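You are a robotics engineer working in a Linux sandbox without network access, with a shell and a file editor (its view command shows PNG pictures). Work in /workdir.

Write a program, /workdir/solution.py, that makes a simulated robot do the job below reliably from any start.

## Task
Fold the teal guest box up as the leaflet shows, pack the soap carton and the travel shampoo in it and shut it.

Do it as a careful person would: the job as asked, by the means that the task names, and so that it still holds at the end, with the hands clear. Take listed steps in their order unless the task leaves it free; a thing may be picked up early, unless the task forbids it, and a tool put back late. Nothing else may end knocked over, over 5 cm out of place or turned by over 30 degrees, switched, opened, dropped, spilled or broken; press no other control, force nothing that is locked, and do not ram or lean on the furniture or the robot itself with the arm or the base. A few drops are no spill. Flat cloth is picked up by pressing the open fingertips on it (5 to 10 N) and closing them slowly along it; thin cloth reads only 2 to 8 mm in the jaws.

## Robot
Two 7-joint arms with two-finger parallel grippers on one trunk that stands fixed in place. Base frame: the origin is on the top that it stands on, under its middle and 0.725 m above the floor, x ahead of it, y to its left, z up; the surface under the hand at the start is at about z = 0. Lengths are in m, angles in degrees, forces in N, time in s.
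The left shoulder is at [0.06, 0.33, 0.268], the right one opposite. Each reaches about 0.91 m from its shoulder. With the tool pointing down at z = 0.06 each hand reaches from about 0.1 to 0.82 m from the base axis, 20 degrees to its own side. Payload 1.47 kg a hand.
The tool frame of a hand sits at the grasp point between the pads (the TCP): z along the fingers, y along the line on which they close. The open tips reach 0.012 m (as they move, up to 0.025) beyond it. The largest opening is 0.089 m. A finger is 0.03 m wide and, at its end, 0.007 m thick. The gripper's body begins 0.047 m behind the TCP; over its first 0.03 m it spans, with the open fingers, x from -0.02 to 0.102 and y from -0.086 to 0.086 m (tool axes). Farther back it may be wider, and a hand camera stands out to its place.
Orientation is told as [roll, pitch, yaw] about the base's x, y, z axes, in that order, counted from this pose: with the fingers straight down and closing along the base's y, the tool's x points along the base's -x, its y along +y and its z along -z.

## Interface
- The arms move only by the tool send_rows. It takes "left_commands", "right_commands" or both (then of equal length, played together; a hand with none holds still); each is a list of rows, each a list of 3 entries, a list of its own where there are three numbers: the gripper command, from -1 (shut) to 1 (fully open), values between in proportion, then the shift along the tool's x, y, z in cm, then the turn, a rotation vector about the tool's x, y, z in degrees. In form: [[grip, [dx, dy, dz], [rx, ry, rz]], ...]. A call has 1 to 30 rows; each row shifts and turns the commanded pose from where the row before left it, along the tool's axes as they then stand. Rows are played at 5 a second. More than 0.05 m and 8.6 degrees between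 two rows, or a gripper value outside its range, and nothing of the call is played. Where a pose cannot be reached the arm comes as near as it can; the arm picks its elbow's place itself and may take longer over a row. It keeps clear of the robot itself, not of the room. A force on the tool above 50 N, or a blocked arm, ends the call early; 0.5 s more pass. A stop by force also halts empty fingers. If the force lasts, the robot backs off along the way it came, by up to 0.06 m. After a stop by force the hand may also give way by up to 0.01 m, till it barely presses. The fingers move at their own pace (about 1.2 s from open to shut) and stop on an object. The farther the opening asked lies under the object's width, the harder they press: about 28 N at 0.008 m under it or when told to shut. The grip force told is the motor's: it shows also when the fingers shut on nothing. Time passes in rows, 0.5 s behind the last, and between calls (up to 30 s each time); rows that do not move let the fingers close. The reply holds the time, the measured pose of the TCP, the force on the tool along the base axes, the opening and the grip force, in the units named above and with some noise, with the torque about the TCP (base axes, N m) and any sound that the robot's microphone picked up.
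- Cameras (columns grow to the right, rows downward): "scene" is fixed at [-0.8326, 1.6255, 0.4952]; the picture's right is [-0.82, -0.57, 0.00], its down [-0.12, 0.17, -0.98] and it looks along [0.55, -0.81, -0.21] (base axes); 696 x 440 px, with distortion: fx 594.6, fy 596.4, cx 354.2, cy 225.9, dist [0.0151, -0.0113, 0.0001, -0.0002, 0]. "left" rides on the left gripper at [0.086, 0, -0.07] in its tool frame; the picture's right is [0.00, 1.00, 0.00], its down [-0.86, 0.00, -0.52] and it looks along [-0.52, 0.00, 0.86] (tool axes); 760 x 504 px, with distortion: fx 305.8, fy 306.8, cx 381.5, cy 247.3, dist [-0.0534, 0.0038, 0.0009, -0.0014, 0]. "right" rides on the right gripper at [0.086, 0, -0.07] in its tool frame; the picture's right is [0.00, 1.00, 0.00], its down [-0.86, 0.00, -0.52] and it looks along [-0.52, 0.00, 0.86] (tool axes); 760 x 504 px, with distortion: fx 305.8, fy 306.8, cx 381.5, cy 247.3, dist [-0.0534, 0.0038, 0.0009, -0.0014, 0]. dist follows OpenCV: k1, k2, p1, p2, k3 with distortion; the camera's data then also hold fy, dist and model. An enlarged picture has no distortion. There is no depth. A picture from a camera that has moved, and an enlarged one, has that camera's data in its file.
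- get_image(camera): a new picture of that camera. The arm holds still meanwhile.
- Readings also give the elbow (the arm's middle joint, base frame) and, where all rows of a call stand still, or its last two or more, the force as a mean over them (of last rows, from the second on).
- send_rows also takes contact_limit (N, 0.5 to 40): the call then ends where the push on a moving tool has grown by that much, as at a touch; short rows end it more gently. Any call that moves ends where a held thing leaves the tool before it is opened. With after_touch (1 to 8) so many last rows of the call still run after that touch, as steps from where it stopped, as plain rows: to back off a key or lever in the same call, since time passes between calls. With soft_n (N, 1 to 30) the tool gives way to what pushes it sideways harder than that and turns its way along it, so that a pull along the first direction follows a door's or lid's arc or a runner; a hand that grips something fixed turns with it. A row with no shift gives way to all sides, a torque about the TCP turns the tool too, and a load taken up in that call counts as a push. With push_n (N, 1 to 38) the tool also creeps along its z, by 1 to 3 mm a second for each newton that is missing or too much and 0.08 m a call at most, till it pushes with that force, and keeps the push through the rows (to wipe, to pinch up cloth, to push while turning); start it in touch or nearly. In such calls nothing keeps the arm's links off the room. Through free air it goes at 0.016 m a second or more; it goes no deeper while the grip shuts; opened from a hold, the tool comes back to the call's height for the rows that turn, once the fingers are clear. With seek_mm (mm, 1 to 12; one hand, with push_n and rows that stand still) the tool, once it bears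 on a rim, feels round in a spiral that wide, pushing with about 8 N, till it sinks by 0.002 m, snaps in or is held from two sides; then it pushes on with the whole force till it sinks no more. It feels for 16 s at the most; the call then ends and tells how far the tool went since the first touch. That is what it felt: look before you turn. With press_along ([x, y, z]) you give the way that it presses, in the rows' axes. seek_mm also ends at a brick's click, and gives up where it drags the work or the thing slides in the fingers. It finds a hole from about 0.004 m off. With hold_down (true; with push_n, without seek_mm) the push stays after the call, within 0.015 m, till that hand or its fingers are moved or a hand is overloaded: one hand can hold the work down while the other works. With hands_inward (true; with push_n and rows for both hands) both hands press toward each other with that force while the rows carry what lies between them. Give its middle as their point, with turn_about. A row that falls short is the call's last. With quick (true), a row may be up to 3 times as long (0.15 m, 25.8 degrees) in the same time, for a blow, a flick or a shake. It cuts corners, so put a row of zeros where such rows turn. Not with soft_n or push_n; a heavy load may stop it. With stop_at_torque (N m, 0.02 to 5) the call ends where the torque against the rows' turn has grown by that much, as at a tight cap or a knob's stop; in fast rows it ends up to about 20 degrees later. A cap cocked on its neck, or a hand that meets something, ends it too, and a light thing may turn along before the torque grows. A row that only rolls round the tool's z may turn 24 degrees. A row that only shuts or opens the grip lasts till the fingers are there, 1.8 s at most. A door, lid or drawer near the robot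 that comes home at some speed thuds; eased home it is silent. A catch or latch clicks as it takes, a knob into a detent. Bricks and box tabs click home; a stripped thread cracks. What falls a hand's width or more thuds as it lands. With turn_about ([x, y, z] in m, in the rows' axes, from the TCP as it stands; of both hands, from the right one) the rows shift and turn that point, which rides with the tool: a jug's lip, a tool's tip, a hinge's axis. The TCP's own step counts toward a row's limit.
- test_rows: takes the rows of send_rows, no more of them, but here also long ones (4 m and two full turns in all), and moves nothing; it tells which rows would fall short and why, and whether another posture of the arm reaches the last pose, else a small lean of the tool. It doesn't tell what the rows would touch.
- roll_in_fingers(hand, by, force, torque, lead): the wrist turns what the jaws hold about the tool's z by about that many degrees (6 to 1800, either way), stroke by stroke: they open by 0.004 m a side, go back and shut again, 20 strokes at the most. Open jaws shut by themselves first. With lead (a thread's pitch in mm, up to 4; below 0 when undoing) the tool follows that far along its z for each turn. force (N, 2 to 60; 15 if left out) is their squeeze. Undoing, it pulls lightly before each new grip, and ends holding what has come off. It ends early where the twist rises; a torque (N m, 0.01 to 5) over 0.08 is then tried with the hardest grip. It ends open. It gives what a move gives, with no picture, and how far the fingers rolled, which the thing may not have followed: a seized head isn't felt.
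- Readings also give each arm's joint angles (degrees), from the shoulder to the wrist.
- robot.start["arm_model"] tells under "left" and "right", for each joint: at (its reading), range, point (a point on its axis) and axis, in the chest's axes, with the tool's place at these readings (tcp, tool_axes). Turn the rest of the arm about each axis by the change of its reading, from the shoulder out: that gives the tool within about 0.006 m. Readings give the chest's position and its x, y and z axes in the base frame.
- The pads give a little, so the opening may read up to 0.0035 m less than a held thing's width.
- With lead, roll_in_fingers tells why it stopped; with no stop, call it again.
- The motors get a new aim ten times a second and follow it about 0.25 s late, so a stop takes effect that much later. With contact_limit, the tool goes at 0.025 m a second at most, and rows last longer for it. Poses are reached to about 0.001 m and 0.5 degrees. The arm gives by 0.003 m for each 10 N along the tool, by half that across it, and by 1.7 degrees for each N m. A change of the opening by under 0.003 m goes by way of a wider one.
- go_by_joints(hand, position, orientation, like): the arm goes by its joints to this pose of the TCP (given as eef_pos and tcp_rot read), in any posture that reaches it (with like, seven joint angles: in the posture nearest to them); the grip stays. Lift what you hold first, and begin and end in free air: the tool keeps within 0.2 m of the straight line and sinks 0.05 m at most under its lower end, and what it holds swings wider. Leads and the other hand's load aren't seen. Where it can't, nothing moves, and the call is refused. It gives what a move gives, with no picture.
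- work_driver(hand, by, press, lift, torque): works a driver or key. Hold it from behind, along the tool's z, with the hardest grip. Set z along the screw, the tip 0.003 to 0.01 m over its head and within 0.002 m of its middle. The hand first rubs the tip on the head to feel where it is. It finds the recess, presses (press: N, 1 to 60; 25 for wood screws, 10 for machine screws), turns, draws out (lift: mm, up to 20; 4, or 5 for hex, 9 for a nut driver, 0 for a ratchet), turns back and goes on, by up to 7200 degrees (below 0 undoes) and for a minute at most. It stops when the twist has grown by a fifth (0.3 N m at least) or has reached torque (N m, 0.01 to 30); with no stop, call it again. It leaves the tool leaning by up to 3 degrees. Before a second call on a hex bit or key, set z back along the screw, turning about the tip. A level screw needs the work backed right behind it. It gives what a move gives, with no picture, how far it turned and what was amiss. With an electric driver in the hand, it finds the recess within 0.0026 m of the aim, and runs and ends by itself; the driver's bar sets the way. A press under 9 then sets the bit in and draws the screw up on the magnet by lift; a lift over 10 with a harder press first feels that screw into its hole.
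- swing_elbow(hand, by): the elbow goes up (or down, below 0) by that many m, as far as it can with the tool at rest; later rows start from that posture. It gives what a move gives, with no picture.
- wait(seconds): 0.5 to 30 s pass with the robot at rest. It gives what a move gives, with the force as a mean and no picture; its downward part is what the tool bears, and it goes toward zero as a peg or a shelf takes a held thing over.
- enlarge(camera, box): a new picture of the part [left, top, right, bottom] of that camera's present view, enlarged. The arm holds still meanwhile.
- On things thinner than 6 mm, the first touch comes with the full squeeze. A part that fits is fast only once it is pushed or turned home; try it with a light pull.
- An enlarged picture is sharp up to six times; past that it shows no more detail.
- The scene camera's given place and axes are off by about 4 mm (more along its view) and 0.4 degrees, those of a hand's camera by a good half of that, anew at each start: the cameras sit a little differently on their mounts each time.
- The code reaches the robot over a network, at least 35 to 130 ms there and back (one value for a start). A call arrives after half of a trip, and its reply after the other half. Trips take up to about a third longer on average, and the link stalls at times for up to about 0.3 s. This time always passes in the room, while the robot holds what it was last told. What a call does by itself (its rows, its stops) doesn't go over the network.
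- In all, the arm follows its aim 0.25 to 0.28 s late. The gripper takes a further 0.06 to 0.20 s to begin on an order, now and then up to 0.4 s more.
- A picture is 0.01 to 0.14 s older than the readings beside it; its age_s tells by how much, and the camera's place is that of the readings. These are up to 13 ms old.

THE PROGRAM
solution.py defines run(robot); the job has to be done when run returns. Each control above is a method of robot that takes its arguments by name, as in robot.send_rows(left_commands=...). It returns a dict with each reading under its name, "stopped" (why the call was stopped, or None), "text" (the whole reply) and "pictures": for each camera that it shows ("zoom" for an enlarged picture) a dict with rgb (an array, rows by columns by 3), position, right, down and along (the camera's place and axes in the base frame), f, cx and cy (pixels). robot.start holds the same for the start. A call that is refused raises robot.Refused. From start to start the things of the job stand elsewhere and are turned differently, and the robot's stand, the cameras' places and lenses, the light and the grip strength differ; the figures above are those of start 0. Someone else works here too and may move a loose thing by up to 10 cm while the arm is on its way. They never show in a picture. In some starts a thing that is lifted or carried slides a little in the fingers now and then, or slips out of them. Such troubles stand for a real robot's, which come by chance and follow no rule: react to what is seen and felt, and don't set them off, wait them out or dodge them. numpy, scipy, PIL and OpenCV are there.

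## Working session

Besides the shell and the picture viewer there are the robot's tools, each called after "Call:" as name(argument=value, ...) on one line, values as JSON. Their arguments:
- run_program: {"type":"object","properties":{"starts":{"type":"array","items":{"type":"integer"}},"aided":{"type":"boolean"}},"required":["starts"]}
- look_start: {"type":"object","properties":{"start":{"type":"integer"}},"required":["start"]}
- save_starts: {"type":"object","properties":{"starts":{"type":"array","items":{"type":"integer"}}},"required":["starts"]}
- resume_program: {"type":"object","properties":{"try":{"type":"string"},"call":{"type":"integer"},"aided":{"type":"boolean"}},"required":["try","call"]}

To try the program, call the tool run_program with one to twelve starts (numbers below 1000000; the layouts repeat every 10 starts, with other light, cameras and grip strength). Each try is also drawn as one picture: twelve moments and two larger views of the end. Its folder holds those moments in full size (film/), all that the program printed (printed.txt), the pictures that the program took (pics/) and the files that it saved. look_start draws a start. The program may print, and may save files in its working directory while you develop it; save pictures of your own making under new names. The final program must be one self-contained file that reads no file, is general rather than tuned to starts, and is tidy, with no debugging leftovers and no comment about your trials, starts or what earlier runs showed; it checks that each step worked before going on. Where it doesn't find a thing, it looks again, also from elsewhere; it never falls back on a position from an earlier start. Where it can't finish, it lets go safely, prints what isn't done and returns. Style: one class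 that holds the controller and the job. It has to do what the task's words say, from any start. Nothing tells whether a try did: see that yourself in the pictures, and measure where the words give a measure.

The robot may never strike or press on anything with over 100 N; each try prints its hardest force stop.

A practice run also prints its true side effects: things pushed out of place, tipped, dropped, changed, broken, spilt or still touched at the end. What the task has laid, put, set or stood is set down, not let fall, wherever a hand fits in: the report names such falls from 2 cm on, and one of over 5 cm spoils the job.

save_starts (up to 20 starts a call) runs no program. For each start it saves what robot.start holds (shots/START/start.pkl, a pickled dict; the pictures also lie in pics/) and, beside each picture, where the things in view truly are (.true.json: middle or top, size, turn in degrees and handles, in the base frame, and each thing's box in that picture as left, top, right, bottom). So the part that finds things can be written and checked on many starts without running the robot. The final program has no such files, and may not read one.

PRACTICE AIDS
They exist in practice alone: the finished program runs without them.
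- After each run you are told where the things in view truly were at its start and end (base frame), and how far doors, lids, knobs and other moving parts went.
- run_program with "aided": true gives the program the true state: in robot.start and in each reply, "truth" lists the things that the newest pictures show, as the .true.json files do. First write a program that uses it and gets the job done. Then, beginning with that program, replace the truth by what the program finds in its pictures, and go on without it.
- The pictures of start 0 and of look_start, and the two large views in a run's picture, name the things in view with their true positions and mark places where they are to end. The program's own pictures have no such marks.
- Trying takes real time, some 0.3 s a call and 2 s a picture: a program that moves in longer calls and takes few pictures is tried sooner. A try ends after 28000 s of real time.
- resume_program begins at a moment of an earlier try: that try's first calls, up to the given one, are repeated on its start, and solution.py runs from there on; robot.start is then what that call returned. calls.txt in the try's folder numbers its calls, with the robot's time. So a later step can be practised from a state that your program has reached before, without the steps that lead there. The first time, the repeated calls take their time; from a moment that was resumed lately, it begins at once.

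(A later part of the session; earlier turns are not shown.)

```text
truly, at the end (base frame, m): teal guest box middle [0.274, -0.115, 0.001], turned 4.0 degrees; teal guest box lid middle [0.273, -0.112, 0.057], turned to 94.2 degrees (shut 90.0, open 0.0); teal guest box front wall middle [0.278, -0.175, 0.03], turned to 87.5 degrees (shut 90.0, open 0.0); teal guest box tuck flap middle [0.277, -0.17, 0.029], turned to 85.0 degrees (shut 90.0, open 0.0); teal guest box left wall top middle [0.185, -0.121, 0.059], turned to 87.1 degrees (shut 90.0, open 0.0); teal guest box back wall middle [0.27, -0.056, 0.03], turned to 87.8 degrees (shut 90.0, open 0.0); teal guest box right wall top middle [0.362, -0.109, 0.059], turned to 87.3 degrees (shut 90.0, open 0.0); teal guest box right lid wing middle [0.356, -0.108, 0.035], turned to 90.5 degrees (shut 90.0, open 0.0); teal guest box left inner wall middle [0.188, -0.121, 0.031], turned to 92.2 degrees (shut 90.0, open 0.0); teal guest box right inner wall middle [0.359, -0.11, 0.031], turned to 92.0 degrees (shut 90.0, open 0.0); teal guest box right back ear middle [0.36, -0.076, 0.029], turned to 89.5 degrees (shut 90.0, open 0.0); teal guest box left outer wall middle [0.183, -0.122, 0.03], turned to 89.5 degrees (shut 90.0, open 0.0); teal guest box right outer wall middle [0.365, -0.109, 0.03], turned to 89.5 degrees (shut 90.0, open 0.0)
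truly, parts that move: teal guest box tuck flap turns from 90 (shut) to 0 (open) degrees: -0 at the start, -1.3 to 105.7 on the way, 85 at the end; teal guest box left lid wing turns from 90 (shut) to 0 (open) degrees: 0 at the start, 0 to 172 on the way, 90.4 at the end; teal guest box lid turns from 90 (shut) to 0 (open) degrees: -0 at the start, -49 to 94.2 on the way, 94.2 at the end; teal guest box left back ear turns from 90 (shut) to 0 (open) degrees: 0 at the start, 0 to 161.3 on the way, 89.5 at the end; teal guest box back wall turns from 90 (shut) to 0 (open) degrees: -0 at the start, -0.5 to 88.8 on the way, 87.8 at the end; teal guest box right lid wing turns from 90 (shut) to 0 (open) degrees: 0 at the start, 0 to 172 on the way, 90.5 at the end; teal guest box left outer wall turns from 90 (shut) to 0 (open) degrees: -0 at the start, -0 to 90.5 on the way, 89.5 at the end; teal guest box left wall top turns from 90 (shut) to 0 (open) degrees: 0 at the start, -3.5 to 92.3 on the way, 87.1 at the end
[20 29s] travel<pick<move_away r p=[0.119 0.141 0. 5: the arm would meet the other arm; short by 0.013 m and 7.0 degrees)
Looking again: the right arm did not get where it was sent.
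Looking again: the shampoo has slipped from the fingers.
[352 560s] press_rim<lock_side<lock_walls r p=[ 0. 0.3, 13.9] w=61.6 j=[ 19 -15  26 159  11  35 124]  heard: click, click
[366 588s] roll_side<lock_side<lock_walls l p=[0.2  8.2, 25.6] w=6.4 j=[-24   4  72 152  -9  27  57]  heard: click, click
Looking again: the left arm did not get where it was sent.
The box is folded, packed and shut.

start 106: the program ran to its end; ended at 717 s after 427 calls; force stops 0; side effects: none; picture: runs/041_start106/film.png
truly, at the start (base frame, m): teal guest box middle [0.191, -0.068, 0.001], turned 137.0 degrees; soap carton middle [0.174, 0.212, 0.012], turned 38.0 degrees; teal guest box inside top [0.188, -0.071, 0.002], turned 137.0 degrees; travel shampoo middle [0.064, -0.527, 0.011], turned 125.0 degrees; leaflet middle [0.515, -0.14, 0.133], turned -94.0 degrees; teal guest box left front ear middle [0.333, -0.082, 0.001], turned to -0.0 degrees (shut 90.0, open 0.0); teal guest box front wall middle [0.25, -0.004, 0.001], turned to 0.0 degrees (shut 90.0, open 0.0); teal guest box left outer wall middle [0.279, -0.15, 0.001], turned to -0.0 degrees (shut 90.0, open 0.0); teal guest box left wall top middle [0.302, -0.171, 0.001], turned to 0.0 degrees (shut 90.0, open 0.0); teal guest box left inner wall middle [0.325, -0.192, 0.001], turned to 0.0 degrees (shut 90.0, open 0.0); teal guest box left back ear middle [0.216, -0.209, 0.001], turned to 0.0 degrees (shut 90.0, open 0.0); teal guest box right front ear middle [0.165, 0.072, 0.001], turned to -0.0 degrees (shut 90.0, open 0.0); teal guest box back wall middle [0.131, -0.133, 0.001], turned to -0.0 degrees (shut 90.0, open 0.0); teal guest box right outer wall middle [0.102, 0.013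, 0.001], turned to -0.0 degrees (shut 90.0, open 0.0)
truly, at the end (base frame, m): teal guest box middle [0.268, -0.114, 0.001], turned 4.0 degrees; teal guest box lid middle [0.268, -0.111, 0.057], turned to 94.2 degrees (shut 90.0, open 0.0); teal guest box front wall middle [0.273, -0.174, 0.03], turned to 87.5 degrees (shut 90.0, open 0.0); teal guest box tuck flap middle [0.273, -0.169, 0.029], turned to 85.0 degrees (shut 90.0, open 0.0); teal guest box left wall top middle [0.18, -0.121, 0.059], turned to 88.5 degrees (shut 90.0, open 0.0); teal guest box back wall middle [0.264, -0.055, 0.03], turned to 87.9 degrees (shut 90.0, open 0.0); teal guest box right wall top middle [0.357, -0.107, 0.059], turned to 88.9 degrees (shut 90.0, open 0.0); teal guest box left lid wing middle [0.186, -0.118, 0.035], turned to 91.0 degrees (shut 90.0, open 0.0); teal guest box right lid wing middle [0.35, -0.106, 0.035], turned to 91.3 degrees (shut 90.0, open 0.0); teal guest box left inner wall middle [0.183, -0.121, 0.031], turned to 90.8 degrees (shut 90.0, open 0.0); teal guest box right inner wall middle [0.354, -0.107, 0.031], turned to 90.4 degrees (shut 90.0, open 0.0); teal guest box right back ear middle [0.354, -0.074, 0.029], turned to 89.5 degrees (shut 90.0, open 0.0); teal guest box left outer wall middle [0.178, -0.121, 0.03], turned to 89.5 degrees (shut 90.0, open 0.0); teal guest box right outer wall middle [0.359, -0.107, 0.03], turned to 89.5 degrees (shut 90.0, open 0.0); leaflet middle [0.515, -0.14, 0.133], turned -94.0 degrees
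truly, parts that move: teal guest box left front ear turns from 90 (shut) to 0 (open) degrees: -0 at the start, -69.8 to 168.5 on the way, 89.5 at the end; teal guest box front wall turns from 90 (shut) to 0 (open) degrees: 0 at the start, 0 to 162.1 on the way, 87.5 at the end; teal guest box left outer wall turns from 90 (shut) to 0 (open) degrees: -0 at the start, -0 to 91.2 on the way, 89.5 at the end; teal guest box left wall top turns from 90 (shut) to 0 (open) degrees: 0 at the start, -3.4 to 97.8 on the way, 88.5 at the end; teal guest box left inner wall turns from 90 (shut) to 0 (open) degrees: 0 at the start, 0 to 101.8 on the way, 90.8 at the end; teal guest box left back ear turns from 90 (shut) to 0 (open) degrees: 0 at the start, 0 to 161.6 on the way, 89.5 at the end; teal guest box right front ear turns from 90 (shut) to 0 (open) degrees: -0 at the start, -69.8 to 168.6 on the way, 89.5 at the end; teal guest box back wall turns from 90 (shut) to 0 (open) degrees: -0 at the start, -0 to 88.8 on the way, 87.9 at the end
[276 470s] press_rim<lock_side<lock_walls r p=[ 0. 4.2, 16.5] w=61.0 j=[ 26 -13  19 158   8  35 126]  heard: click, click
[296 509s] press_rim<lock_side<lock_walls l p=[0.2 0.3, 10.8] w=61.6 j=[-28 -31  80 150  45  46 108]  heard: click, click
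The box is folded, packed and shut.

start 107: the program ran to its end; ended at 713 s after 433 calls; force stops 1, the hardest at 50 N; side effects: none; picture: runs/041_start107/film.png
truly, at the start (base frame, m): teal guest box middle [0.161, -0.031, 0.001], turned 97.0 degrees; soap carton middle [0.205, -0.251, 0.014], turned 101.0 degrees; teal guest box inside top [0.157, -0.031, 0.002], turned 97.0 degrees; travel shampoo middle [0.242, 0.413, 0.011], turned 156.0 degrees; teal guest box left front ear middle [0.26, -0.134, 0.001], turned to -0.0 degrees (shut 90.0, open 0.0); teal guest box front wall middle [0.248, -0.021, 0.001], turned to 0.0 degrees (shut 90.0, open 0.0); teal guest box left wall top middle [0.178, -0.181, 0.001], turned to -0.0 degrees (shut 90.0, open 0.0); teal guest box left outer wall middle [0.175, -0.15, 0.001], turned to 0.0 degrees (shut 90.0, open 0.0); teal guest box left inner wall middle [0.182, -0.212, 0.001], turned to -0.0 degrees (shut 90.0, open 0.0); teal guest box right front ear middle [0.233, 0.093, 0.001], turned to -0.0 degrees (shut 90.0, open 0.0); teal guest box right inner wall middle [0.14, 0.15, 0.001], turned to -0.0 degrees (shut 90.0, open 0.0); teal guest box right wall top middle [0.144, 0.119, 0.001], turned to -0.0 degrees (shut 90.0, open 0.0); teal guest box right outer wall middle [0.147, 0.088, 0.001], turned to -0.0 degrees (shut 90.0, open 0.0); teal guest box left back ear middle [0.089, -0.154, 0.001], turned to -0.0 degrees (shut 90.0, open 0.0)
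truly, at the end (base frame, m): teal guest box middle [0.27, 0.116, 0.001], turned 175.0 degrees; teal guest box lid middle [0.27, 0.112, 0.057], turned to 94.1 degrees (shut 90.0, open 0.0); teal guest box front wall middle [0.275, 0.175, 0.03], turned to 87.5 degrees (shut 90.0, open 0.0); teal guest box tuck flap middle [0.275, 0.171, 0.029], turned to 85.1 degrees (shut 90.0, open 0.0); teal guest box back wall middle [0.265, 0.056, 0.03], turned to 88.0 degrees (shut 90.0, open 0.0); teal guest box left wall top middle [0.359, 0.109, 0.059], turned to 88.8 degrees (shut 90.0, open 0.0); teal guest box right wall top middle [0.182, 0.123, 0.059], turned to 87.3 degrees (shut 90.0, open 0.0); teal guest box left lid wing middle [0.352, 0.107, 0.035], turned to 90.8 degrees (shut 90.0, open 0.0); teal guest box left back ear middle [0.356, 0.075, 0.029], turned to 89.5 degrees (shut 90.0, open 0.0); teal guest box left inner wall middle [0.356, 0.109, 0.031], turned to 90.5 degrees (shut 90.0, open 0.0); teal guest box right inner wall middle [0.185, 0.122, 0.031], turned to 92.0 degrees (shut 90.0, open 0.0); teal guest box left outer wall middle [0.361, 0.108, 0.03], turned to 89.5 degrees (shut 90.0, open 0.0); teal guest box right outer wall middle [0.179, 0.123, 0.03], turned to 89.5 degrees (shut 90.0, open 0.0)
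truly, parts that move: teal guest box left front ear turns from 90 (shut) to 0 (open) degrees: -0 at the start, -47.7 to 168.2 on the way, 89.5 at the end; teal guest box front wall turns from 90 (shut) to 0 (open) degrees: 0 at the start, 0 to 156.5 on the way, 87.5 at the end; teal guest box left wall top turns from 90 (shut) to 0 (open) degrees: -0 at the start, -3.5 to 97.3 on the way, 88.8 at the end; teal guest box left outer wall turns from 90 (shut) to 0 (open) degrees: 0 at the start, -0.1 to 91.1 on the way, 89.5 at the end; teal guest box left inner wall turns from 90 (shut) to 0 (open) degrees: -0 at the start, -0 to 100.7 on the way, 90.5 at the end; teal guest box right front ear turns from 90 (shut) to 0 (open) degrees: -0 at the start, -47.7 to 166.4 on the way, 89.5 at the end; teal guest box right inner wall turns from 90 (shut) to 0 (open) degrees: -0 at the start, -0 to 118.6 on the way, 92 at the end; teal guest box right wall top turns from 90 (shut) to 0 (open) degrees: -0 at the start, -3.5 to 99.2 on the way, 87.3 at the end
[141 227s] fold_flap<crease_once<step l p=[0.288 0 6] row 4 (right hand): the force on the tool passed its limit at 50 N 
[252 438s] press_rim<lock_side<lock_walls l p=[0.2 3.0, 17.6] w=61.6 j=[-14 -17  63 153  25  38 117]  heard: click, click
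[266 466s] roll_side<lock_side<lock_walls r p=[ 0.  -0.1, 5.9] w=6.6 j=[ 14  -3  32 158   4  25  44]  heard: click, click
Looking again: the shampoo has slipped from the fingers.
The box is folded, packed and shut.

start 108: the program ran to its end; ended at 753 s after 457 calls; force stops 1, the hardest at 50 N; side effects: none; picture: runs/041_start108/film.png
truly, at the start (base frame, m): teal guest box middle [0.112, -0.145, 0.001], turned -95.0 degrees; teal guest box inside top [0.116, -0.146, 0.002], turned -95.0 degrees; travel shampoo middle [0.197, -0.367, 0.011], turned 52.0 degrees; leaflet middle [0.514, -0.021, 0.133], turned -83.0 degrees; teal guest box left lid wing middle [0.296, -0.057, 0.001], turned to 0.0 degrees (shut 90.0, open 0.0); teal guest box tuck flap middle [0.368, -0.169, 0.001], turned to -0.0 degrees (shut 90.0, open 0.0); teal guest box lid middle [0.285, -0.161, 0.001], turned to -0.0 degrees (shut 90.0, open 0.0); teal guest box left back ear middle [0.208, -0.039, 0.001], turned to 0.0 degrees (shut 90.0, open 0.0); teal guest box back wall middle [0.199, -0.153, 0.001], turned to -0.0 degrees (shut 90.0, open 0.0); teal guest box right lid wing middle [0.277, -0.265, 0.001], turned to 0.0 degrees (shut 90.0, open 0.0); teal guest box left wall top middle [0.125, 0.006, 0.001], turned to 0.0 degrees (shut 90.0, open 0.0); teal guest box left inner wall middle [0.128, 0.036, 0.001], turned to 0.0 degrees (shut 90.0, open 0.0); teal guest box left outer wall middle [0.123, -0.026, 0.001], turned to -0.0 degrees (shut 90.0, open 0.0); teal guest box right back ear middle [0.187, -0.267, 0.001], turned to 0.0 degrees (shut 90.0, open 0.0)
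truly, at the end (base frame, m): teal guest box middle [0.289, -0.009, 0.001], turned 90.0 degrees; soap carton middle [0.289, 0.344, 0.012], turned -90.0 degrees; teal guest box inside top [0.285, -0.009, 0.002], turned 90.0 degrees; travel shampoo middle [0.19, -0.37, 0.011], turned 55.0 degrees; teal guest box left lid wing middle [0.189, -0.114, 0.102], turned to 0.3 degrees (shut 90.0, open 0.0); teal guest box right lid wing middle [0.187, 0.095, 0.102], turned to 0.5 degrees (shut 90.0, open 0.0); teal guest box left wall top middle [0.29, -0.098, 0.059], turned to 87.5 degrees (shut 90.0, open 0.0); teal guest box right wall top middle [0.288, 0.08, 0.059], turned to 86.9 degrees (shut 90.0, open 0.0); teal guest box left outer wall middle [0.29, -0.1, 0.03], turned to 89.5 degrees (shut 90.0, open 0.0); teal guest box left inner wall middle [0.29, -0.095, 0.031], turned to 91.8 degrees (shut 90.0, open 0.0); teal guest box left front ear middle [0.325, -0.097, 0.031], turned to 89.5 degrees (shut 90.0, open 0.0); teal guest box left back ear middle [0.256, -0.098, 0.029], turned to 89.5 degrees (shut 90.0, open 0.0); teal guest box right outer wall middle [0.288, 0.082, 0.03], turned to 89.5 degrees (shut 90.0, open 0.0); teal guest box right inner wall middle [0.288, 0.077, 0.031], turned to 92.5 degrees (shut 90.0, open 0.0); teal guest box right front ear middle [0.324, 0.08, 0.031], turned to 89.5 degrees (shut 90.0, open 0.0); teal guest box lid middle [0.189, -0.01, 0.1], turned to -42.3 degrees (shut 90.0, open 0.0)
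truly, parts that move: teal guest box left lid wing turns from 90 (shut) to 0 (open) degrees: 0 at the start, 0 to 0.4 on the way, 0.3 at the end; teal guest box tuck flap turns from 90 (shut) to 0 (open) degrees: -0 at the start, -1.4 to -0 on the way, -1.3 at the end; teal guest box lid turns from 90 (shut) to 0 (open) degrees: -0 at the start, -49.7 to 0.4 on the way, -42.3 at the end; teal guest box left back ear turns from 90 (shut) to 0 (open) degrees: 0 at the start, 0 to 163.6 on the way, 89.5 at the end; teal guest box back wall turns from 90 (shut) to 0 (open) degrees: -0 at the start, -0.5 to 89.3 on the way, 88.3 at the end; teal guest box right lid wing turns from 90 (shut) to 0 (open) degrees: 0 at the start, 0 to 0.6 on the way, 0.5 at the end; teal guest box left wall top turns from 90 (shut) to 0 (open) degrees: 0 at the start, -3.3 to 95.7 on the way, 87.5 at the end; teal guest box left inner wall turns from 90 (shut) to 0 (open) degrees: 0 at the start, 0 to 127.3 on the way, 91.8 at the end
Looking again: the left arm did not get where it was sent.
[260 426s] touch_down<lever<fold_flap r p=[ 0.295  5] row 3 (right hand): the force on the tool passed its limit at 50 N 
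[344 572s] press_rim<lock_side<lock_walls r p=[ 0. 1.8, 15.5] w=62.6 j=[ 20 -13  27 157  10  35 127]  heard: click, click
[359 603s] roll_side<lock_side<lock_walls l p=[0.2 =8.0 O=[-2  0  3] j=[-29  -4  79 156  10  25  41]  heard: click, click
Looking again: the box does not look as it should.
Looking again: the fingers missed the card.
Looking again: the fingers missed the card.
Looking again: the fingers missed the card.
Looking again: the fingers missed the card.
Stopped: the side walls do not lock. Not done: set up and lock the walls; pack the soap and the shampoo; crease the lid's flaps; shut the lid.

start 109: the program ran to its end; ended at 504 s after 323 calls; force stops 1, the hardest at 50 N; side effects: none; picture: runs/041_start109/film.png
truly, at the start (base frame, m): teal guest box middle [0.213, 0.253, 0.001], turned 62.0 degrees; soap carton middle [0.031, -0.117, 0.012], turned -87.0 degrees; teal guest box inside top [0.21, 0.255, 0.002], turned 62.0 degrees; travel shampoo middle [0.007, 0.611, 0.011], turned 127.0 degrees; teal guest box left front ear middle [0.235, 0.112, 0.001], turned to -0.0 degrees (shut 90.0, open 0.0); teal guest box right inner wall middle [0.299, 0.414, 0.001], turned to 0.0 degrees (shut 90.0, open 0.0); teal guest box front wall middle [0.29, 0.212, 0.001], turned to 0.0 degrees (shut 90.0, open 0.0); teal guest box right wall top middle [0.285, 0.387, 0.001], turned to 0.0 degrees (shut 90.0, open 0.0); teal guest box right outer wall middle [0.27, 0.359, 0.001], turned to -0.0 degrees (shut 90.0, open 0.0); teal guest box right back ear middle [0.191, 0.395, 0.001], turned to 0.0 degrees (shut 90.0, open 0.0); teal guest box right front ear middle [0.343, 0.313, 0.001], turned to -0.0 degrees (shut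 90.0, open 0.0); teal guest box left outer wall middle [0.157, 0.148, 0.001], turned to -0.0 degrees (shut 90.0, open 0.0); teal guest box left wall top middle [0.142, 0.12, 0.001], turned to 0.0 degrees (shut 90.0, open 0.0); teal guest box left inner wall middle [0.127, 0.093, 0.001], turned to 0.0 degrees (shut 90.0, open 0.0); teal guest box right lid wing middle [0.107, 0.428, 0.001], turned to 0.0 degrees (shut 90.0, open 0.0)
truly, at the end (base frame, m): teal guest box middle [0.292, 0.033, 0.001], turned 90.0 degrees; soap carton middle [0.271, 0.188, 0.014], turned 113.0 degrees; teal guest box inside top [0.288, 0.033, 0.002], turned 90.0 degrees; teal guest box right front ear middle [0.328, 0.124, 0.032], turned to 84.4 degrees (shut 90.0, open 0.0); teal guest box left front ear middle [0.329, -0.056, 0.032], turned to 87.3 degrees (shut 90.0, open 0.0); teal guest box right back ear middle [0.205, 0.124, 0.027], turned to 84.2 degrees (shut 90.0, open 0.0); teal guest box left inner wall middle [0.293, -0.149, 0.001], turned to -0.0 degrees (shut 90.0, open 0.0); teal guest box left wall top middle [0.292, -0.118, 0.001], turned to -0.0 degrees (shut 90.0, open 0.0); teal guest box right outer wall middle [0.291, 0.153, 0.001], turned to 0.1 degrees (shut 90.0, open 0.0); teal guest box right wall top middle [0.291, 0.185, 0.001], turned to -0.9 degrees (shut 90.0, open 0.0); teal guest box left outer wall middle [0.292, -0.087, 0.001], turned to 0.0 degrees (shut 90.0, open 0.0); teal guest box front wall middle [0.354, 0.034, 0.029], turned to 81.7 degrees (shut 90.0, open 0.0); teal guest box right inner wall middle [0.291, 0.216, 0.001], turned to 1.0 degrees (shut 90.0, open 0.0); teal guest box left back ear middle [0.206, -0.081, 0.001], turned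 to 0.2 degrees (shut 90.0, open 0.0); teal guest box back wall middle [0.204, 0.033, 0.001], turned to 0.0 degrees (shut 90.0, open 0.0); teal guest box right lid wing middle [0.115, 0.137, 0.001], turned to 0.2 degrees (shut 90.0, open 0.0)
truly, parts that move: teal guest box left front ear turns from 90 (shut) to 0 (open) degrees: -0 at the start, -67 to 171.6 on the way, 87.3 at the end; teal guest box right inner wall turns from 90 (shut) to 0 (open) degrees: 0 at the start, 0 to 57 on the way, 1 at the end; teal guest box front wall turns from 90 (shut) to 0 (open) degrees: 0 at the start, 0 to 161.6 on the way, 81.7 at the end; teal guest box right wall top turns from 90 (shut) to 0 (open) degrees: 0 at the start, -5.9 to 11.1 on the way, -0.9 at the end; teal guest box right outer wall turns from 90 (shut) to 0 (open) degrees: -0 at the start, -0.2 to 0.7 on the way, 0.1 at the end; teal guest box right back ear turns from 90 (shut) to 0 (open) degrees: 0 at the start, 0 to 161.9 on the way, 84.2 at the end; teal guest box right front ear turns from 90 (shut) to 0 (open) degrees: -0 at the start, -67 to 166.4 on the way, 84.4 at the end; teal guest box left outer wall turns from 90 (shut) to 0 (open) degrees: -0 at the start, -0 to 0.2 on the way, 0 at the end
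Looking again: the box is not where it was.
[265 418s] travel<crease_rim<repeat l p=[0.289 0.2 1] row 14 (left hand): the force on the tool passed its limit at 50 N 
Looking again: the left arm did not get where it was sent.
Looking again: the left arm did not get where it was sent.
Looking again: the left arm did not get where it was sent.
Stopped: a side wall's rim could not be creased. Not done: crease the back ears and the side walls; set up and lock the walls; pack the soap and the shampoo; crease the lid's flaps; shut the lid.

start 117: the program ran to its end; ended at 612 s after 344 calls; force stops 6, the hardest at 52 N; side effects: none; picture: runs/041_start117/film.png
truly, at the start (base frame, m): teal guest box middle [0.161, -0.031, 0.001], turned 97.0 degrees; soap carton middle [0.205, -0.251, 0.014], turned 101.0 degrees; teal guest box inside top [0.157, -0.031, 0.002], turned 97.0 degrees; travel shampoo middle [0.242, 0.413, 0.011], turned 156.0 degrees; teal guest box left front ear middle [0.26, -0.134, 0.001], turned to -0.0 degrees (shut 90.0, open 0.0); teal guest box right front ear middle [0.233, 0.093, 0.001], turned to -0.0 degrees (shut 90.0, open 0.0); teal guest box left inner wall middle [0.182, -0.212, 0.001], turned to -0.0 degrees (shut 90.0, open 0.0); teal guest box front wall middle [0.248, -0.021, 0.001], turned to 0.0 degrees (shut 90.0, open 0.0); teal guest box left wall top middle [0.178, -0.181, 0.001], turned to -0.0 degrees (shut 90.0, open 0.0); teal guest box left outer wall middle [0.175, -0.15, 0.001], turned to 0.0 degrees (shut 90.0, open 0.0); teal guest box right inner wall middle [0.14, 0.15, 0.001], turned to -0.0 degrees (shut 90.0, open 0.0); teal guest box right wall top middle [0.144, 0.119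, 0.001], turned to -0.0 degrees (shut 90.0, open 0.0); teal guest box right outer wall middle [0.147, 0.088, 0.001], turned to -0.0 degrees (shut 90.0, open 0.0); teal guest box left back ear middle [0.089, -0.154, 0.001], turned to -0.0 degrees (shut 90.0, open 0.0)
truly, at the end (base frame, m): teal guest box middle [0.298, 0.0, 0.001], turned 90.0 degrees; soap carton middle [0.29, -0.366, 0.012], turned 90.0 degrees; teal guest box inside top [0.294, 0.0, 0.002], turned 90.0 degrees; travel shampoo middle [0.242, 0.413, 0.011], turned 156.0 degrees; teal guest box right lid wing middle [0.201, 0.104, 0.106], turned to 0.7 degrees (shut 90.0, open 0.0); teal guest box left lid wing middle [0.202, -0.105, 0.106], turned to 0.2 degrees (shut 90.0, open 0.0); teal guest box left inner wall middle [0.299, -0.149, 0.056], turned to 16.9 degrees (shut 90.0, open 0.0); teal guest box right wall top middle [0.298, 0.089, 0.059], turned to 87.1 degrees (shut 90.0, open 0.0); teal guest box tuck flap middle [0.15, -0.001, 0.169], turned to -1.3 degrees (shut 90.0, open 0.0); teal guest box right outer wall middle [0.298, 0.091, 0.03], turned to 89.5 degrees (shut 90.0, open 0.0); teal guest box lid middle [0.202, -0.001, 0.104], turned to -36.3 degrees (shut 90.0, open 0.0); teal guest box left wall top middle [0.299, -0.145, 0.026], turned to 45.1 degrees (shut 90.0, open 0.0); teal guest box right inner wall middle [0.298, 0.086, 0.031], turned to 92.2 degrees (shut 90.0, open 0.0); teal guest box right back ear middle [0.264, 0.088, 0.029], turned to 89.5 degrees (shut 90.0, open 0.0); teal guest box left back ear middle [0.265, -0.091, 0.029], turned to 84.9 degrees (shut 90.0, open 0.0); teal guest box right front ear middle [0.333, 0.089, 0.031], turned to 89.5 degrees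 (shut 90.0, open 0.0)
truly, parts that move: teal guest box left front ear turns from 90 (shut) to 0 (open) degrees: -0 at the start, -40.8 to 172 on the way, 87.6 at the end; teal guest box right front ear turns from 90 (shut) to 0 (open) degrees: -0 at the start, -40.8 to 165.8 on the way, 89.5 at the end; teal guest box left inner wall turns from 90 (shut) to 0 (open) degrees: -0 at the start, -0 to 74.6 on the way, 16.9 at the end; teal guest box front wall turns from 90 (shut) to 0 (open) degrees: 0 at the start, 0 to 154.6 on the way, 84.2 at the end; teal guest box left wall top turns from 90 (shut) to 0 (open) degrees: -0 at the start, -3.4 to 90.2 on the way, 45.1 at the end; teal guest box left outer wall turns from 90 (shut) to 0 (open) degrees: 0 at the start, 0 to 89.3 on the way, 22.9 at the end; teal guest box right inner wall turns from 90 (shut) to 0 (open) degrees: -0 at the start, -0 to 116 on the way, 92.2 at the end; teal guest box right wall top turns from 90 (shut) to 0 (open) degrees: -0 at the start, -3.5 to 92.3 on the way, 87.1 at the end
[205 364s] crease_rim<repeat<crease_side_flaps r p 40] row 2 (left hand): the force on the tool passed its limit at 50 N 
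[210 371s] crease_rim<repeat<crease_side_flaps r p 42] row 5 (left hand): the force on the tool passed its limit at 50 N 
Looking again: the tabs of a side wall did not click home.
   <252> MISHAP the tabs of a side wall did not cl    <252> MISHAP the tabs of a side wall did not click home
Looking again: the fingers missed the card.
[293 535s] travel<crease_rim<mend l p=[0.295 0.079 3] row 14 (left hand): the force on the tool passed its limit at 50 N 
Looking again: the left arm did not get where it was sent.
[295 538s] rise<hands_off<repeat r p=[ 0.296 -0.05 34] row 6 (left hand): the force on the tool passed its limit at 50 N 
[313 566s] travel<crease_rim<mend l p=[0.298 0.083 2] row 14 (left hand): the force on the tool passed its limit at 50 N 
Looking again: the left arm did not get where it was sent.
[332 595s] travel<crease_rim<mend l p=[0.302 0.082 1] row 14 (left hand): the force on the tool passed its limit at 52 N 
Looking again: the left arm did not get where it was sent.
Stopped: the side walls do not lock. Not done: set up and lock the walls; pack the soap and the shampoo; crease the lid's flaps; shut the lid.

start 127: the program ran to its end; ended at 690 s after 402 calls; force stops 0; side effects: none; picture: runs/041_start127/film.png
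truly, at the start (base frame, m): teal guest box middle [0.161, -0.031, 0.001], turned 97.0 degrees; soap carton middle [0.205, -0.25, 0.014], turned 101.0 degrees; teal guest box inside top [0.157, -0.031, 0.002], turned 97.0 degrees; travel shampoo middle [0.242, 0.413, 0.011], turned 156.0 degrees; teal guest box left front ear middle [0.26, -0.134, 0.001], turned to -0.0 degrees (shut 90.0, open 0.0); teal guest box front wall middle [0.248, -0.021, 0.001], turned to 0.0 degrees (shut 90.0, open 0.0); teal guest box right front ear middle [0.233, 0.093, 0.001], turned to -0.0 degrees (shut 90.0, open 0.0); teal guest box left outer wall middle [0.175, -0.15, 0.001], turned to 0.0 degrees (shut 90.0, open 0.0); teal guest box left wall top middle [0.179, -0.181, 0.001], turned to -0.0 degrees (shut 90.0, open 0.0); teal guest box left inner wall middle [0.182, -0.212, 0.001], turned to -0.0 degrees (shut 90.0, open 0.0); teal guest box right inner wall middle [0.14, 0.15, 0.001], turned to -0.0 degrees (shut 90.0, open 0.0); teal guest box right wall top middle [0.144, 0.12, 0.001], turned to -0.0 degrees (shut 90.0, open 0.0); teal guest box left back ear middle [0.089, -0.154, 0.001], turned to -0.0 degrees (shut 90.0, open 0.0); teal guest box right outer wall middle [0.147, 0.088, 0.001], turned to -0.0 degrees (shut 90.0, open 0.0); teal guest box back wall middle [0.074, -0.041, 0.001], turned to -0.0 degrees (shut 90.0, open 0.0)
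truly, at the end (base frame, m): teal guest box middle [0.269, 0.116, 0.001], turned 175.0 degrees; teal guest box lid middle [0.269, 0.113, 0.057], turned to 94.0 degrees (shut 90.0, open 0.0); teal guest box front wall middle [0.274, 0.176, 0.03], turned to 86.7 degrees (shut 90.0, open 0.0); teal guest box tuck flap middle [0.274, 0.171, 0.029], turned to 85.3 degrees (shut 90.0, open 0.0); teal guest box back wall middle [0.264, 0.057, 0.03], turned to 88.1 degrees (shut 90.0, open 0.0); teal guest box left wall top middle [0.358, 0.109, 0.059], turned to 88.7 degrees (shut 90.0, open 0.0); teal guest box right wall top middle [0.181, 0.124, 0.059], turned to 87.3 degrees (shut 90.0, open 0.0); teal guest box left lid wing middle [0.351, 0.107, 0.035], turned to 90.2 degrees (shut 90.0, open 0.0); teal guest box right front ear middle [0.184, 0.158, 0.03], turned to 89.5 degrees (shut 90.0, open 0.0); teal guest box left inner wall middle [0.355, 0.109, 0.031], turned to 90.6 degrees (shut 90.0, open 0.0); teal guest box right inner wall middle [0.184, 0.123, 0.031], turned to 91.9 degrees (shut 90.0, open 0.0); teal guest box left outer wall middle [0.36, 0.108, 0.03], turned to 89.5 degrees (shut 90.0, open 0.0); teal guest box right outer wall middle [0.178, 0.124, 0.03], turned to 89.5 degrees (shut 90.0, open 0.0)
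truly, parts that move: teal guest box left front ear turns from 90 (shut) to 0 (open) degrees: -0 at the start, -42 to 170.3 on the way, 89.5 at the end; teal guest box front wall turns from 90 (shut) to 0 (open) degrees: 0 at the start, 0 to 155 on the way, 86.7 at the end; teal guest box right front ear turns from 90 (shut) to 0 (open) degrees: -0 at the start, -42 to 167.3 on the way, 89.5 at the end; teal guest box left outer wall turns from 90 (shut) to 0 (open) degrees: 0 at the start, 0 to 90.5 on the way, 89.5 at the end; teal guest box left wall top turns from 90 (shut) to 0 (open) degrees: -0 at the start, -3.7 to 92.9 on the way, 88.7 at the end; teal guest box left inner wall turns from 90 (shut) to 0 (open) degrees: -0 at the start, -0 to 101.8 on the way, 90.6 at the end; teal guest box right inner wall turns from 90 (shut) to 0 (open) degrees: -0 at the start, -0 to 119.1 on the way, 91.9 at the end; teal guest box right wall top turns from 90 (shut) to 0 (open) degrees: -0 at the start, -3.5 to 95.4 on the way, 87.3 at the end
[253 449s] press_rim<lock_side<lock_walls l p=[0.2 1.0, 15.1] w=61.6 j=[ 19 -11  28 155   9  35 127]  heard: click, click
[273 487s] press_rim<lock_side<lock_walls r p=[ 0. 62.4 O=[-1  0 13] j=[ -9 -19  59 155  27  38 119]  heard: click, click
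The box is folded, packed and shut.
```

```bash
cd /workdir; cp -r dev/src dev/src_041; cat dev/lg.sh; grep -h -E "^   \([0-9]+\) (ok|REJ|survey)" runs/041_start100/log.txt | cut -c4-110 | paste - - | column -t -s$'\t' | cut -c1-200; grep -E "REJ" runs/041_start*/log.txt | cut -c10-150
```

```text
#!/bin/bash
# lg.sh RUN FROM TO [grep -v pattern]; env J=1 keeps joints, P=1 keeps p
L=/workdir/runs/$1/log.txt
awk -v a=$2 -v b=$3 '{s=$0; if(s ~ /^ *[\[<][0-9]/){sub(/^ *[\[<]/,"",s); n=s+0} if(n>=a&&n<=b)print}' $L | if [ -z "$P" ]; then sed 's/p=\[[^]]*\] //'; else sed 's/ b=\[[^]]*\]//'; fi | if [ -z "$J" ]; then sed 's/ j=\[[^]]*\]//'; else cat; fi | sed 's/<once//; s/<repeat//; s/<set_up_walls//; s/^\[\([0-9]*\) [0-9]*s\]/\1/; s/  */ /g; s/, /,/g; s/\[ /[/g; s/ \]/]/g' | grep -v "${4:-ZZZ}" | cut -c1-${W:-170}
start100/log.txt:   (30) REJ 0/0(0) err 0.5 -0.8 0.7  {'shampoo'}
start102/log.txt:   (33) REJ 0/0(0) err 0.5 1.2 0.3  {'soap'}
start104/log.txt:   (60) REJ 0/0(0) err 0.7 0.2 -0.3  {'shampoo'}
start105/log.txt:   (396) REJ 0/0(0) err -0.1 1.5 0.2  {'soap', 'box'}
start106/log.txt:   (47) REJ 0/0(0) err 0.0 -0.1 0.5  {'soap'}
start106/log.txt:   (341) REJ 0/0(0) err -0.3 0.9 0.7  {'shampoo'}
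start107/log.txt:   (26) REJ 0/0(0) err -0.1 -0.0 -0.6  {'soap'}
start107/log.txt:   (348) REJ 0/0(0) err -0.8 -0.7 -0.3  {'shampoo'}
start108/log.txt:   (56) REJ 5/6(6) err 0.0 -1.5 -0.2  {'soap'}
start108/log.txt:   (363) REJ 27/50(49) err 0.4 3.0 0.1  
start117/log.txt:   (24) REJ 0/0(0) err 0.0 -0.5 -0.5  {'soap'}
start127/log.txt:   (26) REJ 0/0(0) err -0.3 0.2 -0.7  {'soap'}
start127/log.txt:   (321) REJ 0/0(0) err -1.8 1.3 -0.2  {'shampoo'}bash: column: command not found
```

```bash
cd /workdir; W=170 dev/lg.sh 041_start103 306 350
```

```text
306 rise<raise_back<lock_walls r b=[-91.1 19.3 120.3] e=[0.2 -0.9 0.3]/0 F=[0.3,-0.4,0.2] w=34.9 
307 raise_back<lock_walls l b=[87.4 30. 28.8] e=[-0.5 0.4 1.]/0 F=[0.4,-0.6,-0.2] w=1.8 
308 rise<travel<roll_side r b=[-91.2 19.5 133.3] e=[0. -1. 0.3]/0 F=[-0.3,-0.8,-0.1] w=34.9 
309 travel<roll_side<lock_side r b=[-129.9 -1.4 54.3] e=[1.4 -0. 1.3]/0 F=[-0.2,-0.4,0.5] w=88.4 
310 roll_side<lock_side<lock_walls r b=[-76.3 1.8 66.1] e=[-1.8 -0.5 -0.2]/0 F=[0.9,-0.7,-0.3] w=48.4 
 <311> outer up: box=[0.29,-0.021,0.003] yaw=92.0 tilt=1 BW=88 LBE=90 LFE=91 LIW=15 LOW=89 LWT=44 RBE=90 RFE=88 RIW=14 ROW=25 RWT=49
312 roll_side<lock_side<lock_walls r b=[-80.7 -1.7 22.1] e=[1.6 1.9 10.1]/0 F=[0.8,0.3,0.9] w=27.6 row 28 (right hand): the held thing left the tool
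313 roll_side<lock_side<lock_walls r b=[-82.3 -1.2 15.3] e=[1.2 0.2 3.3]/0 F=[2.0,-2.5,5.1] w=20.5 
314 roll_side<lock_side<lock_walls r b=[-89.1 0.1 12.2] e=[-0. -0.9 0.2]/0 F=[1.7,-0.9,0.1] w=7.5 
315 roll_side<lock_side<lock_walls r b=[-88.5 -0.1 20.3] e=[0.1 -1.1 -1.7]/1 F=[1.5,-3.2,0.8] w=6.9 O=[-1 3 0] row 8 (right hand): the held thing left the tool
316 roll_side<lock_side<lock_walls r b=[-88. 0. 21.8] e=[0. -0.6 -0.2]/0 F=[2.6,-3.7,-0.8] w=6.9 O=[-2 4 1] 
317 roll_side<lock_side<lock_walls r b=[-87. -1.1 12.1] e=[1.1 0.4 2.1]/1 F=[1.1,-2.8,5.6] w=6.4 O=[-2 4 -1] 
 <318> pulled: box=[0.289,-0.018,0.002] yaw=92.0 tilt=0 BW=89 LBE=90 LFE=90 LIW=104 LOW=90 LWT=76 RBE=91 RFE=88 RIW=14 ROW=25 RWT=49
319 set_gap<let_go<roll_side r b=[-86.3 0.2 10.2] e=[-0.2 1.1 0.2]/0 F=[0.6,0.3,1.1] w=30.0 
320 let_go<roll_side<lock_side r b=[-86.4 0.2 71.7] e=[-0.2 1. 1.7]/0 F=[-0.2,-0.1,0.7] w=30.0 
 <321> lock_side: box=[0.291,-0.021,0.002] yaw=92.0 tilt=1 BW=88 LBE=90 LFE=90 LIW=103 LOW=90 LWT=76 RBE=90 RFE=88 RIW=14 ROW=25 RWT=49
 (321) ok 43/57(52) err 0.6 2.7 -0.5 r-+14 i--13 be+-6 
322 rise<travel<press_rim r b=[-85.7 -3.9 80.2] e=[-0.1 0.9 0.2]/0 F=[-0.1,0.4,-0.6] w=30.0 
323 travel<press_rim<lock_side r b=[-87.6 0.9 68.4] e=[-0.9 0.4 0.4]/0 F=[-0.8,-0.1,0.9] w=59.9 
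324 press_rim<lock_side<lock_walls r b=[-86.2 -0.7 59.3] e=[0.6 1.8 6.3]/0 F=[-6.0,-1.1,15.0] w=61.8 
 <325> pressed: box=[0.291,-0.02,0.002] yaw=92.0 tilt=1 BW=89 LBE=90 LFE=90 LIW=92 LOW=90 LWT=87 RBE=90 RFE=88 RIW=14 ROW=25 RWT=49
 <325> MISHAP the tabs of a side wall did not click home
326 set_gap<hands_off l b=[88.1 28.4 27.7] e=[0.5 -0.2 -0.]/0 F=[0.0,-1.5,0.0] w=34.8 O=[-5 0 15] heard: click,click
327 rise<hands_off l b=[89.4 27.8 222.7] e=[1.1 1.2 0.5]/0 F=[0.8,-0.2,0.2] w=34.8 O=[-4 0 14] 
328 by_joints<true_up<rise l b=[88.6 29.1 222.8] e=[-0.2 0.3 0.6]/0 F=[-1.1,0.6,-0.4] w=34.8 O=[-3 0 14] 
329 rise<hands_off r b=[-86.9 -0.6 78.9] e=[-0.3 -1.1 -143.2]/0 F=[-0.5,0.7,1.3] w=61.0 row 3 (right hand): the held thing left the tool
330 rise<hands_off r b=[-88.5 0.5 220.] e=[-1.3 -2.7 -2.1]/0 F=[0.1,0.4,-0.3] w=59.8 
331 by_joints<true_up<rise r b=[-86.2 -0.7 222.3] e=[-0.2 -0.4 0.2]/0 F=[1.0,-0.1,0.1] w=59.8 
332 travel<survey l b=[181.8 -15.3 241.9] e=[-1.1 1.7 1.9]/0 F=[-0.3,0.1,-0.3] w=88.8 
333 travel<survey r b=[-140. -8.1 240.1] e=[0.1 -0.3 0.1]/0 F=[0.0,0.2,-0.4] w=89.0 
 <334> survey: box=[0.292,-0.021,0.001] yaw=92.0 tilt=0 LBE=90 LFE=90 LIW=92 LOW=90 LWT=88 L=-41 RFE=88 RIW=14 RWT=44
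 <335> survey: box=[0.292,-0.021,0.001] yaw=92.0 tilt=0 LBE=90 LFE=90 LIW=92 LOW=90 LWT=88 L=-41 RFE=88 RIW=14 RWT=44
336 by_joints<true_up<rise l b=[179.8 -16.3 240.1] e=[-0.1 -0.3 0.1]/0 F=[-0.2,-0.6,-0.1] w=88.8 
 <route left [0.001]
337 by_joints<travel<survey l b=[160.8 -5.9 240.6] e=[0. 0.4 0.6]/0 F=[-0.4,-0.3,0.5] w=88.8 
338 travel<survey l b=[160.5 -6.6 221.9] e=[0.7 0.1 -0.3]/0 F=[-0.4,0.2,0.0] w=88.8 
339 travel<survey r b=[-120.2 2.3 222.2] e=[-0.9 -0.7 0.]/0 F=[0.5,0.4,0.7] w=89.0 
 <340> survey: box=[0.292,-0.021,0.001] yaw=92.0 tilt=0 LBE=90 LFE=90 LIW=92 LOW=90 LWT=88 L=-41 RFE=88 RIW=14 RWT=44
 <341> survey: box=[0.292,-0.021,0.001] yaw=92.0 tilt=0 LBE=90 LFE=90 LIW=92 LOW=90 LWT=88 L=-41 RFE=88 RIW=14 RWT=44
 <find_box [np.float64(0.87),np.float64(0.87)]
 (341) survey err 0.6 -0.4 -0.0 fe--5 be--13 r--19 i--6 soap:[2 0] shampoo:[3 0] 
342 travel<hold_down<pin_for l b=[50.8 -0.9 90.2] e=[1. -0.5 0.2]/0 F=[-0.1,-0.2,-0.2] w=0.0 
343 hold_down<pin_for<crease_rim l b=[51.1 -2.3 6.8] e=[2.3 -0.2 -1.2]/0 F=[-0.3,-0.1,-0.4] w=0.0 
344 touch_down<hold_down<pin_for l b=[50.6 -1.1 1.8] e=[1.1 -0.7 4.8]/0 F=[-0.3,-0.9,1.3] w=0.0 row 4 (left hand): touch
345 press_on<hold_down<pin_for l b=[50.6 -1.2 1.6] e=[1.2 -0.8 3.]/0 F=[-2.0,1.9,8.0] w=0.0 
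346 press_on<hold_down<pin_for l b=[50.5 -1.3 1.4] e=[1.3 -0.8 2.8]/0 F=[-3.5,3.9,15.8] w=0.0 
347 travel<crease_rim<mend r b=[-88.7 1. 118.7] e=[-1. -1.1 40.8]/1 F=[0.3,0.0,0.3] w=89.0 O=[-2 1 3] row 14 (right hand): the force on the tool passed its limit at 50 N 
 <347> MISHAP the right arm did not get where it was sent
348 rise<hands_off l b=[50.1 -1.8 216.1] e=[0.6 -1.2 -0.8]/0 F=[0.0,-0.3,0.7] w=0.0 
349 rise<hands_off r b=[-89.5 0.3 216.4] e=[0.7 -0.8 -0.6]/0 F=[-0.5,0.1,-0.2] w=89.0 
350 travel<survey l b=[62.7 -2.8 208.6] e=[1.2 11.4 -8.3]/2 F=[-0.7,28.1,-8.5] w=84.3 O=[0 -27 9] 
 <route left [0.001]
 <refused left [0.3 0.16 0.24] it found no way there; nothing moved
```

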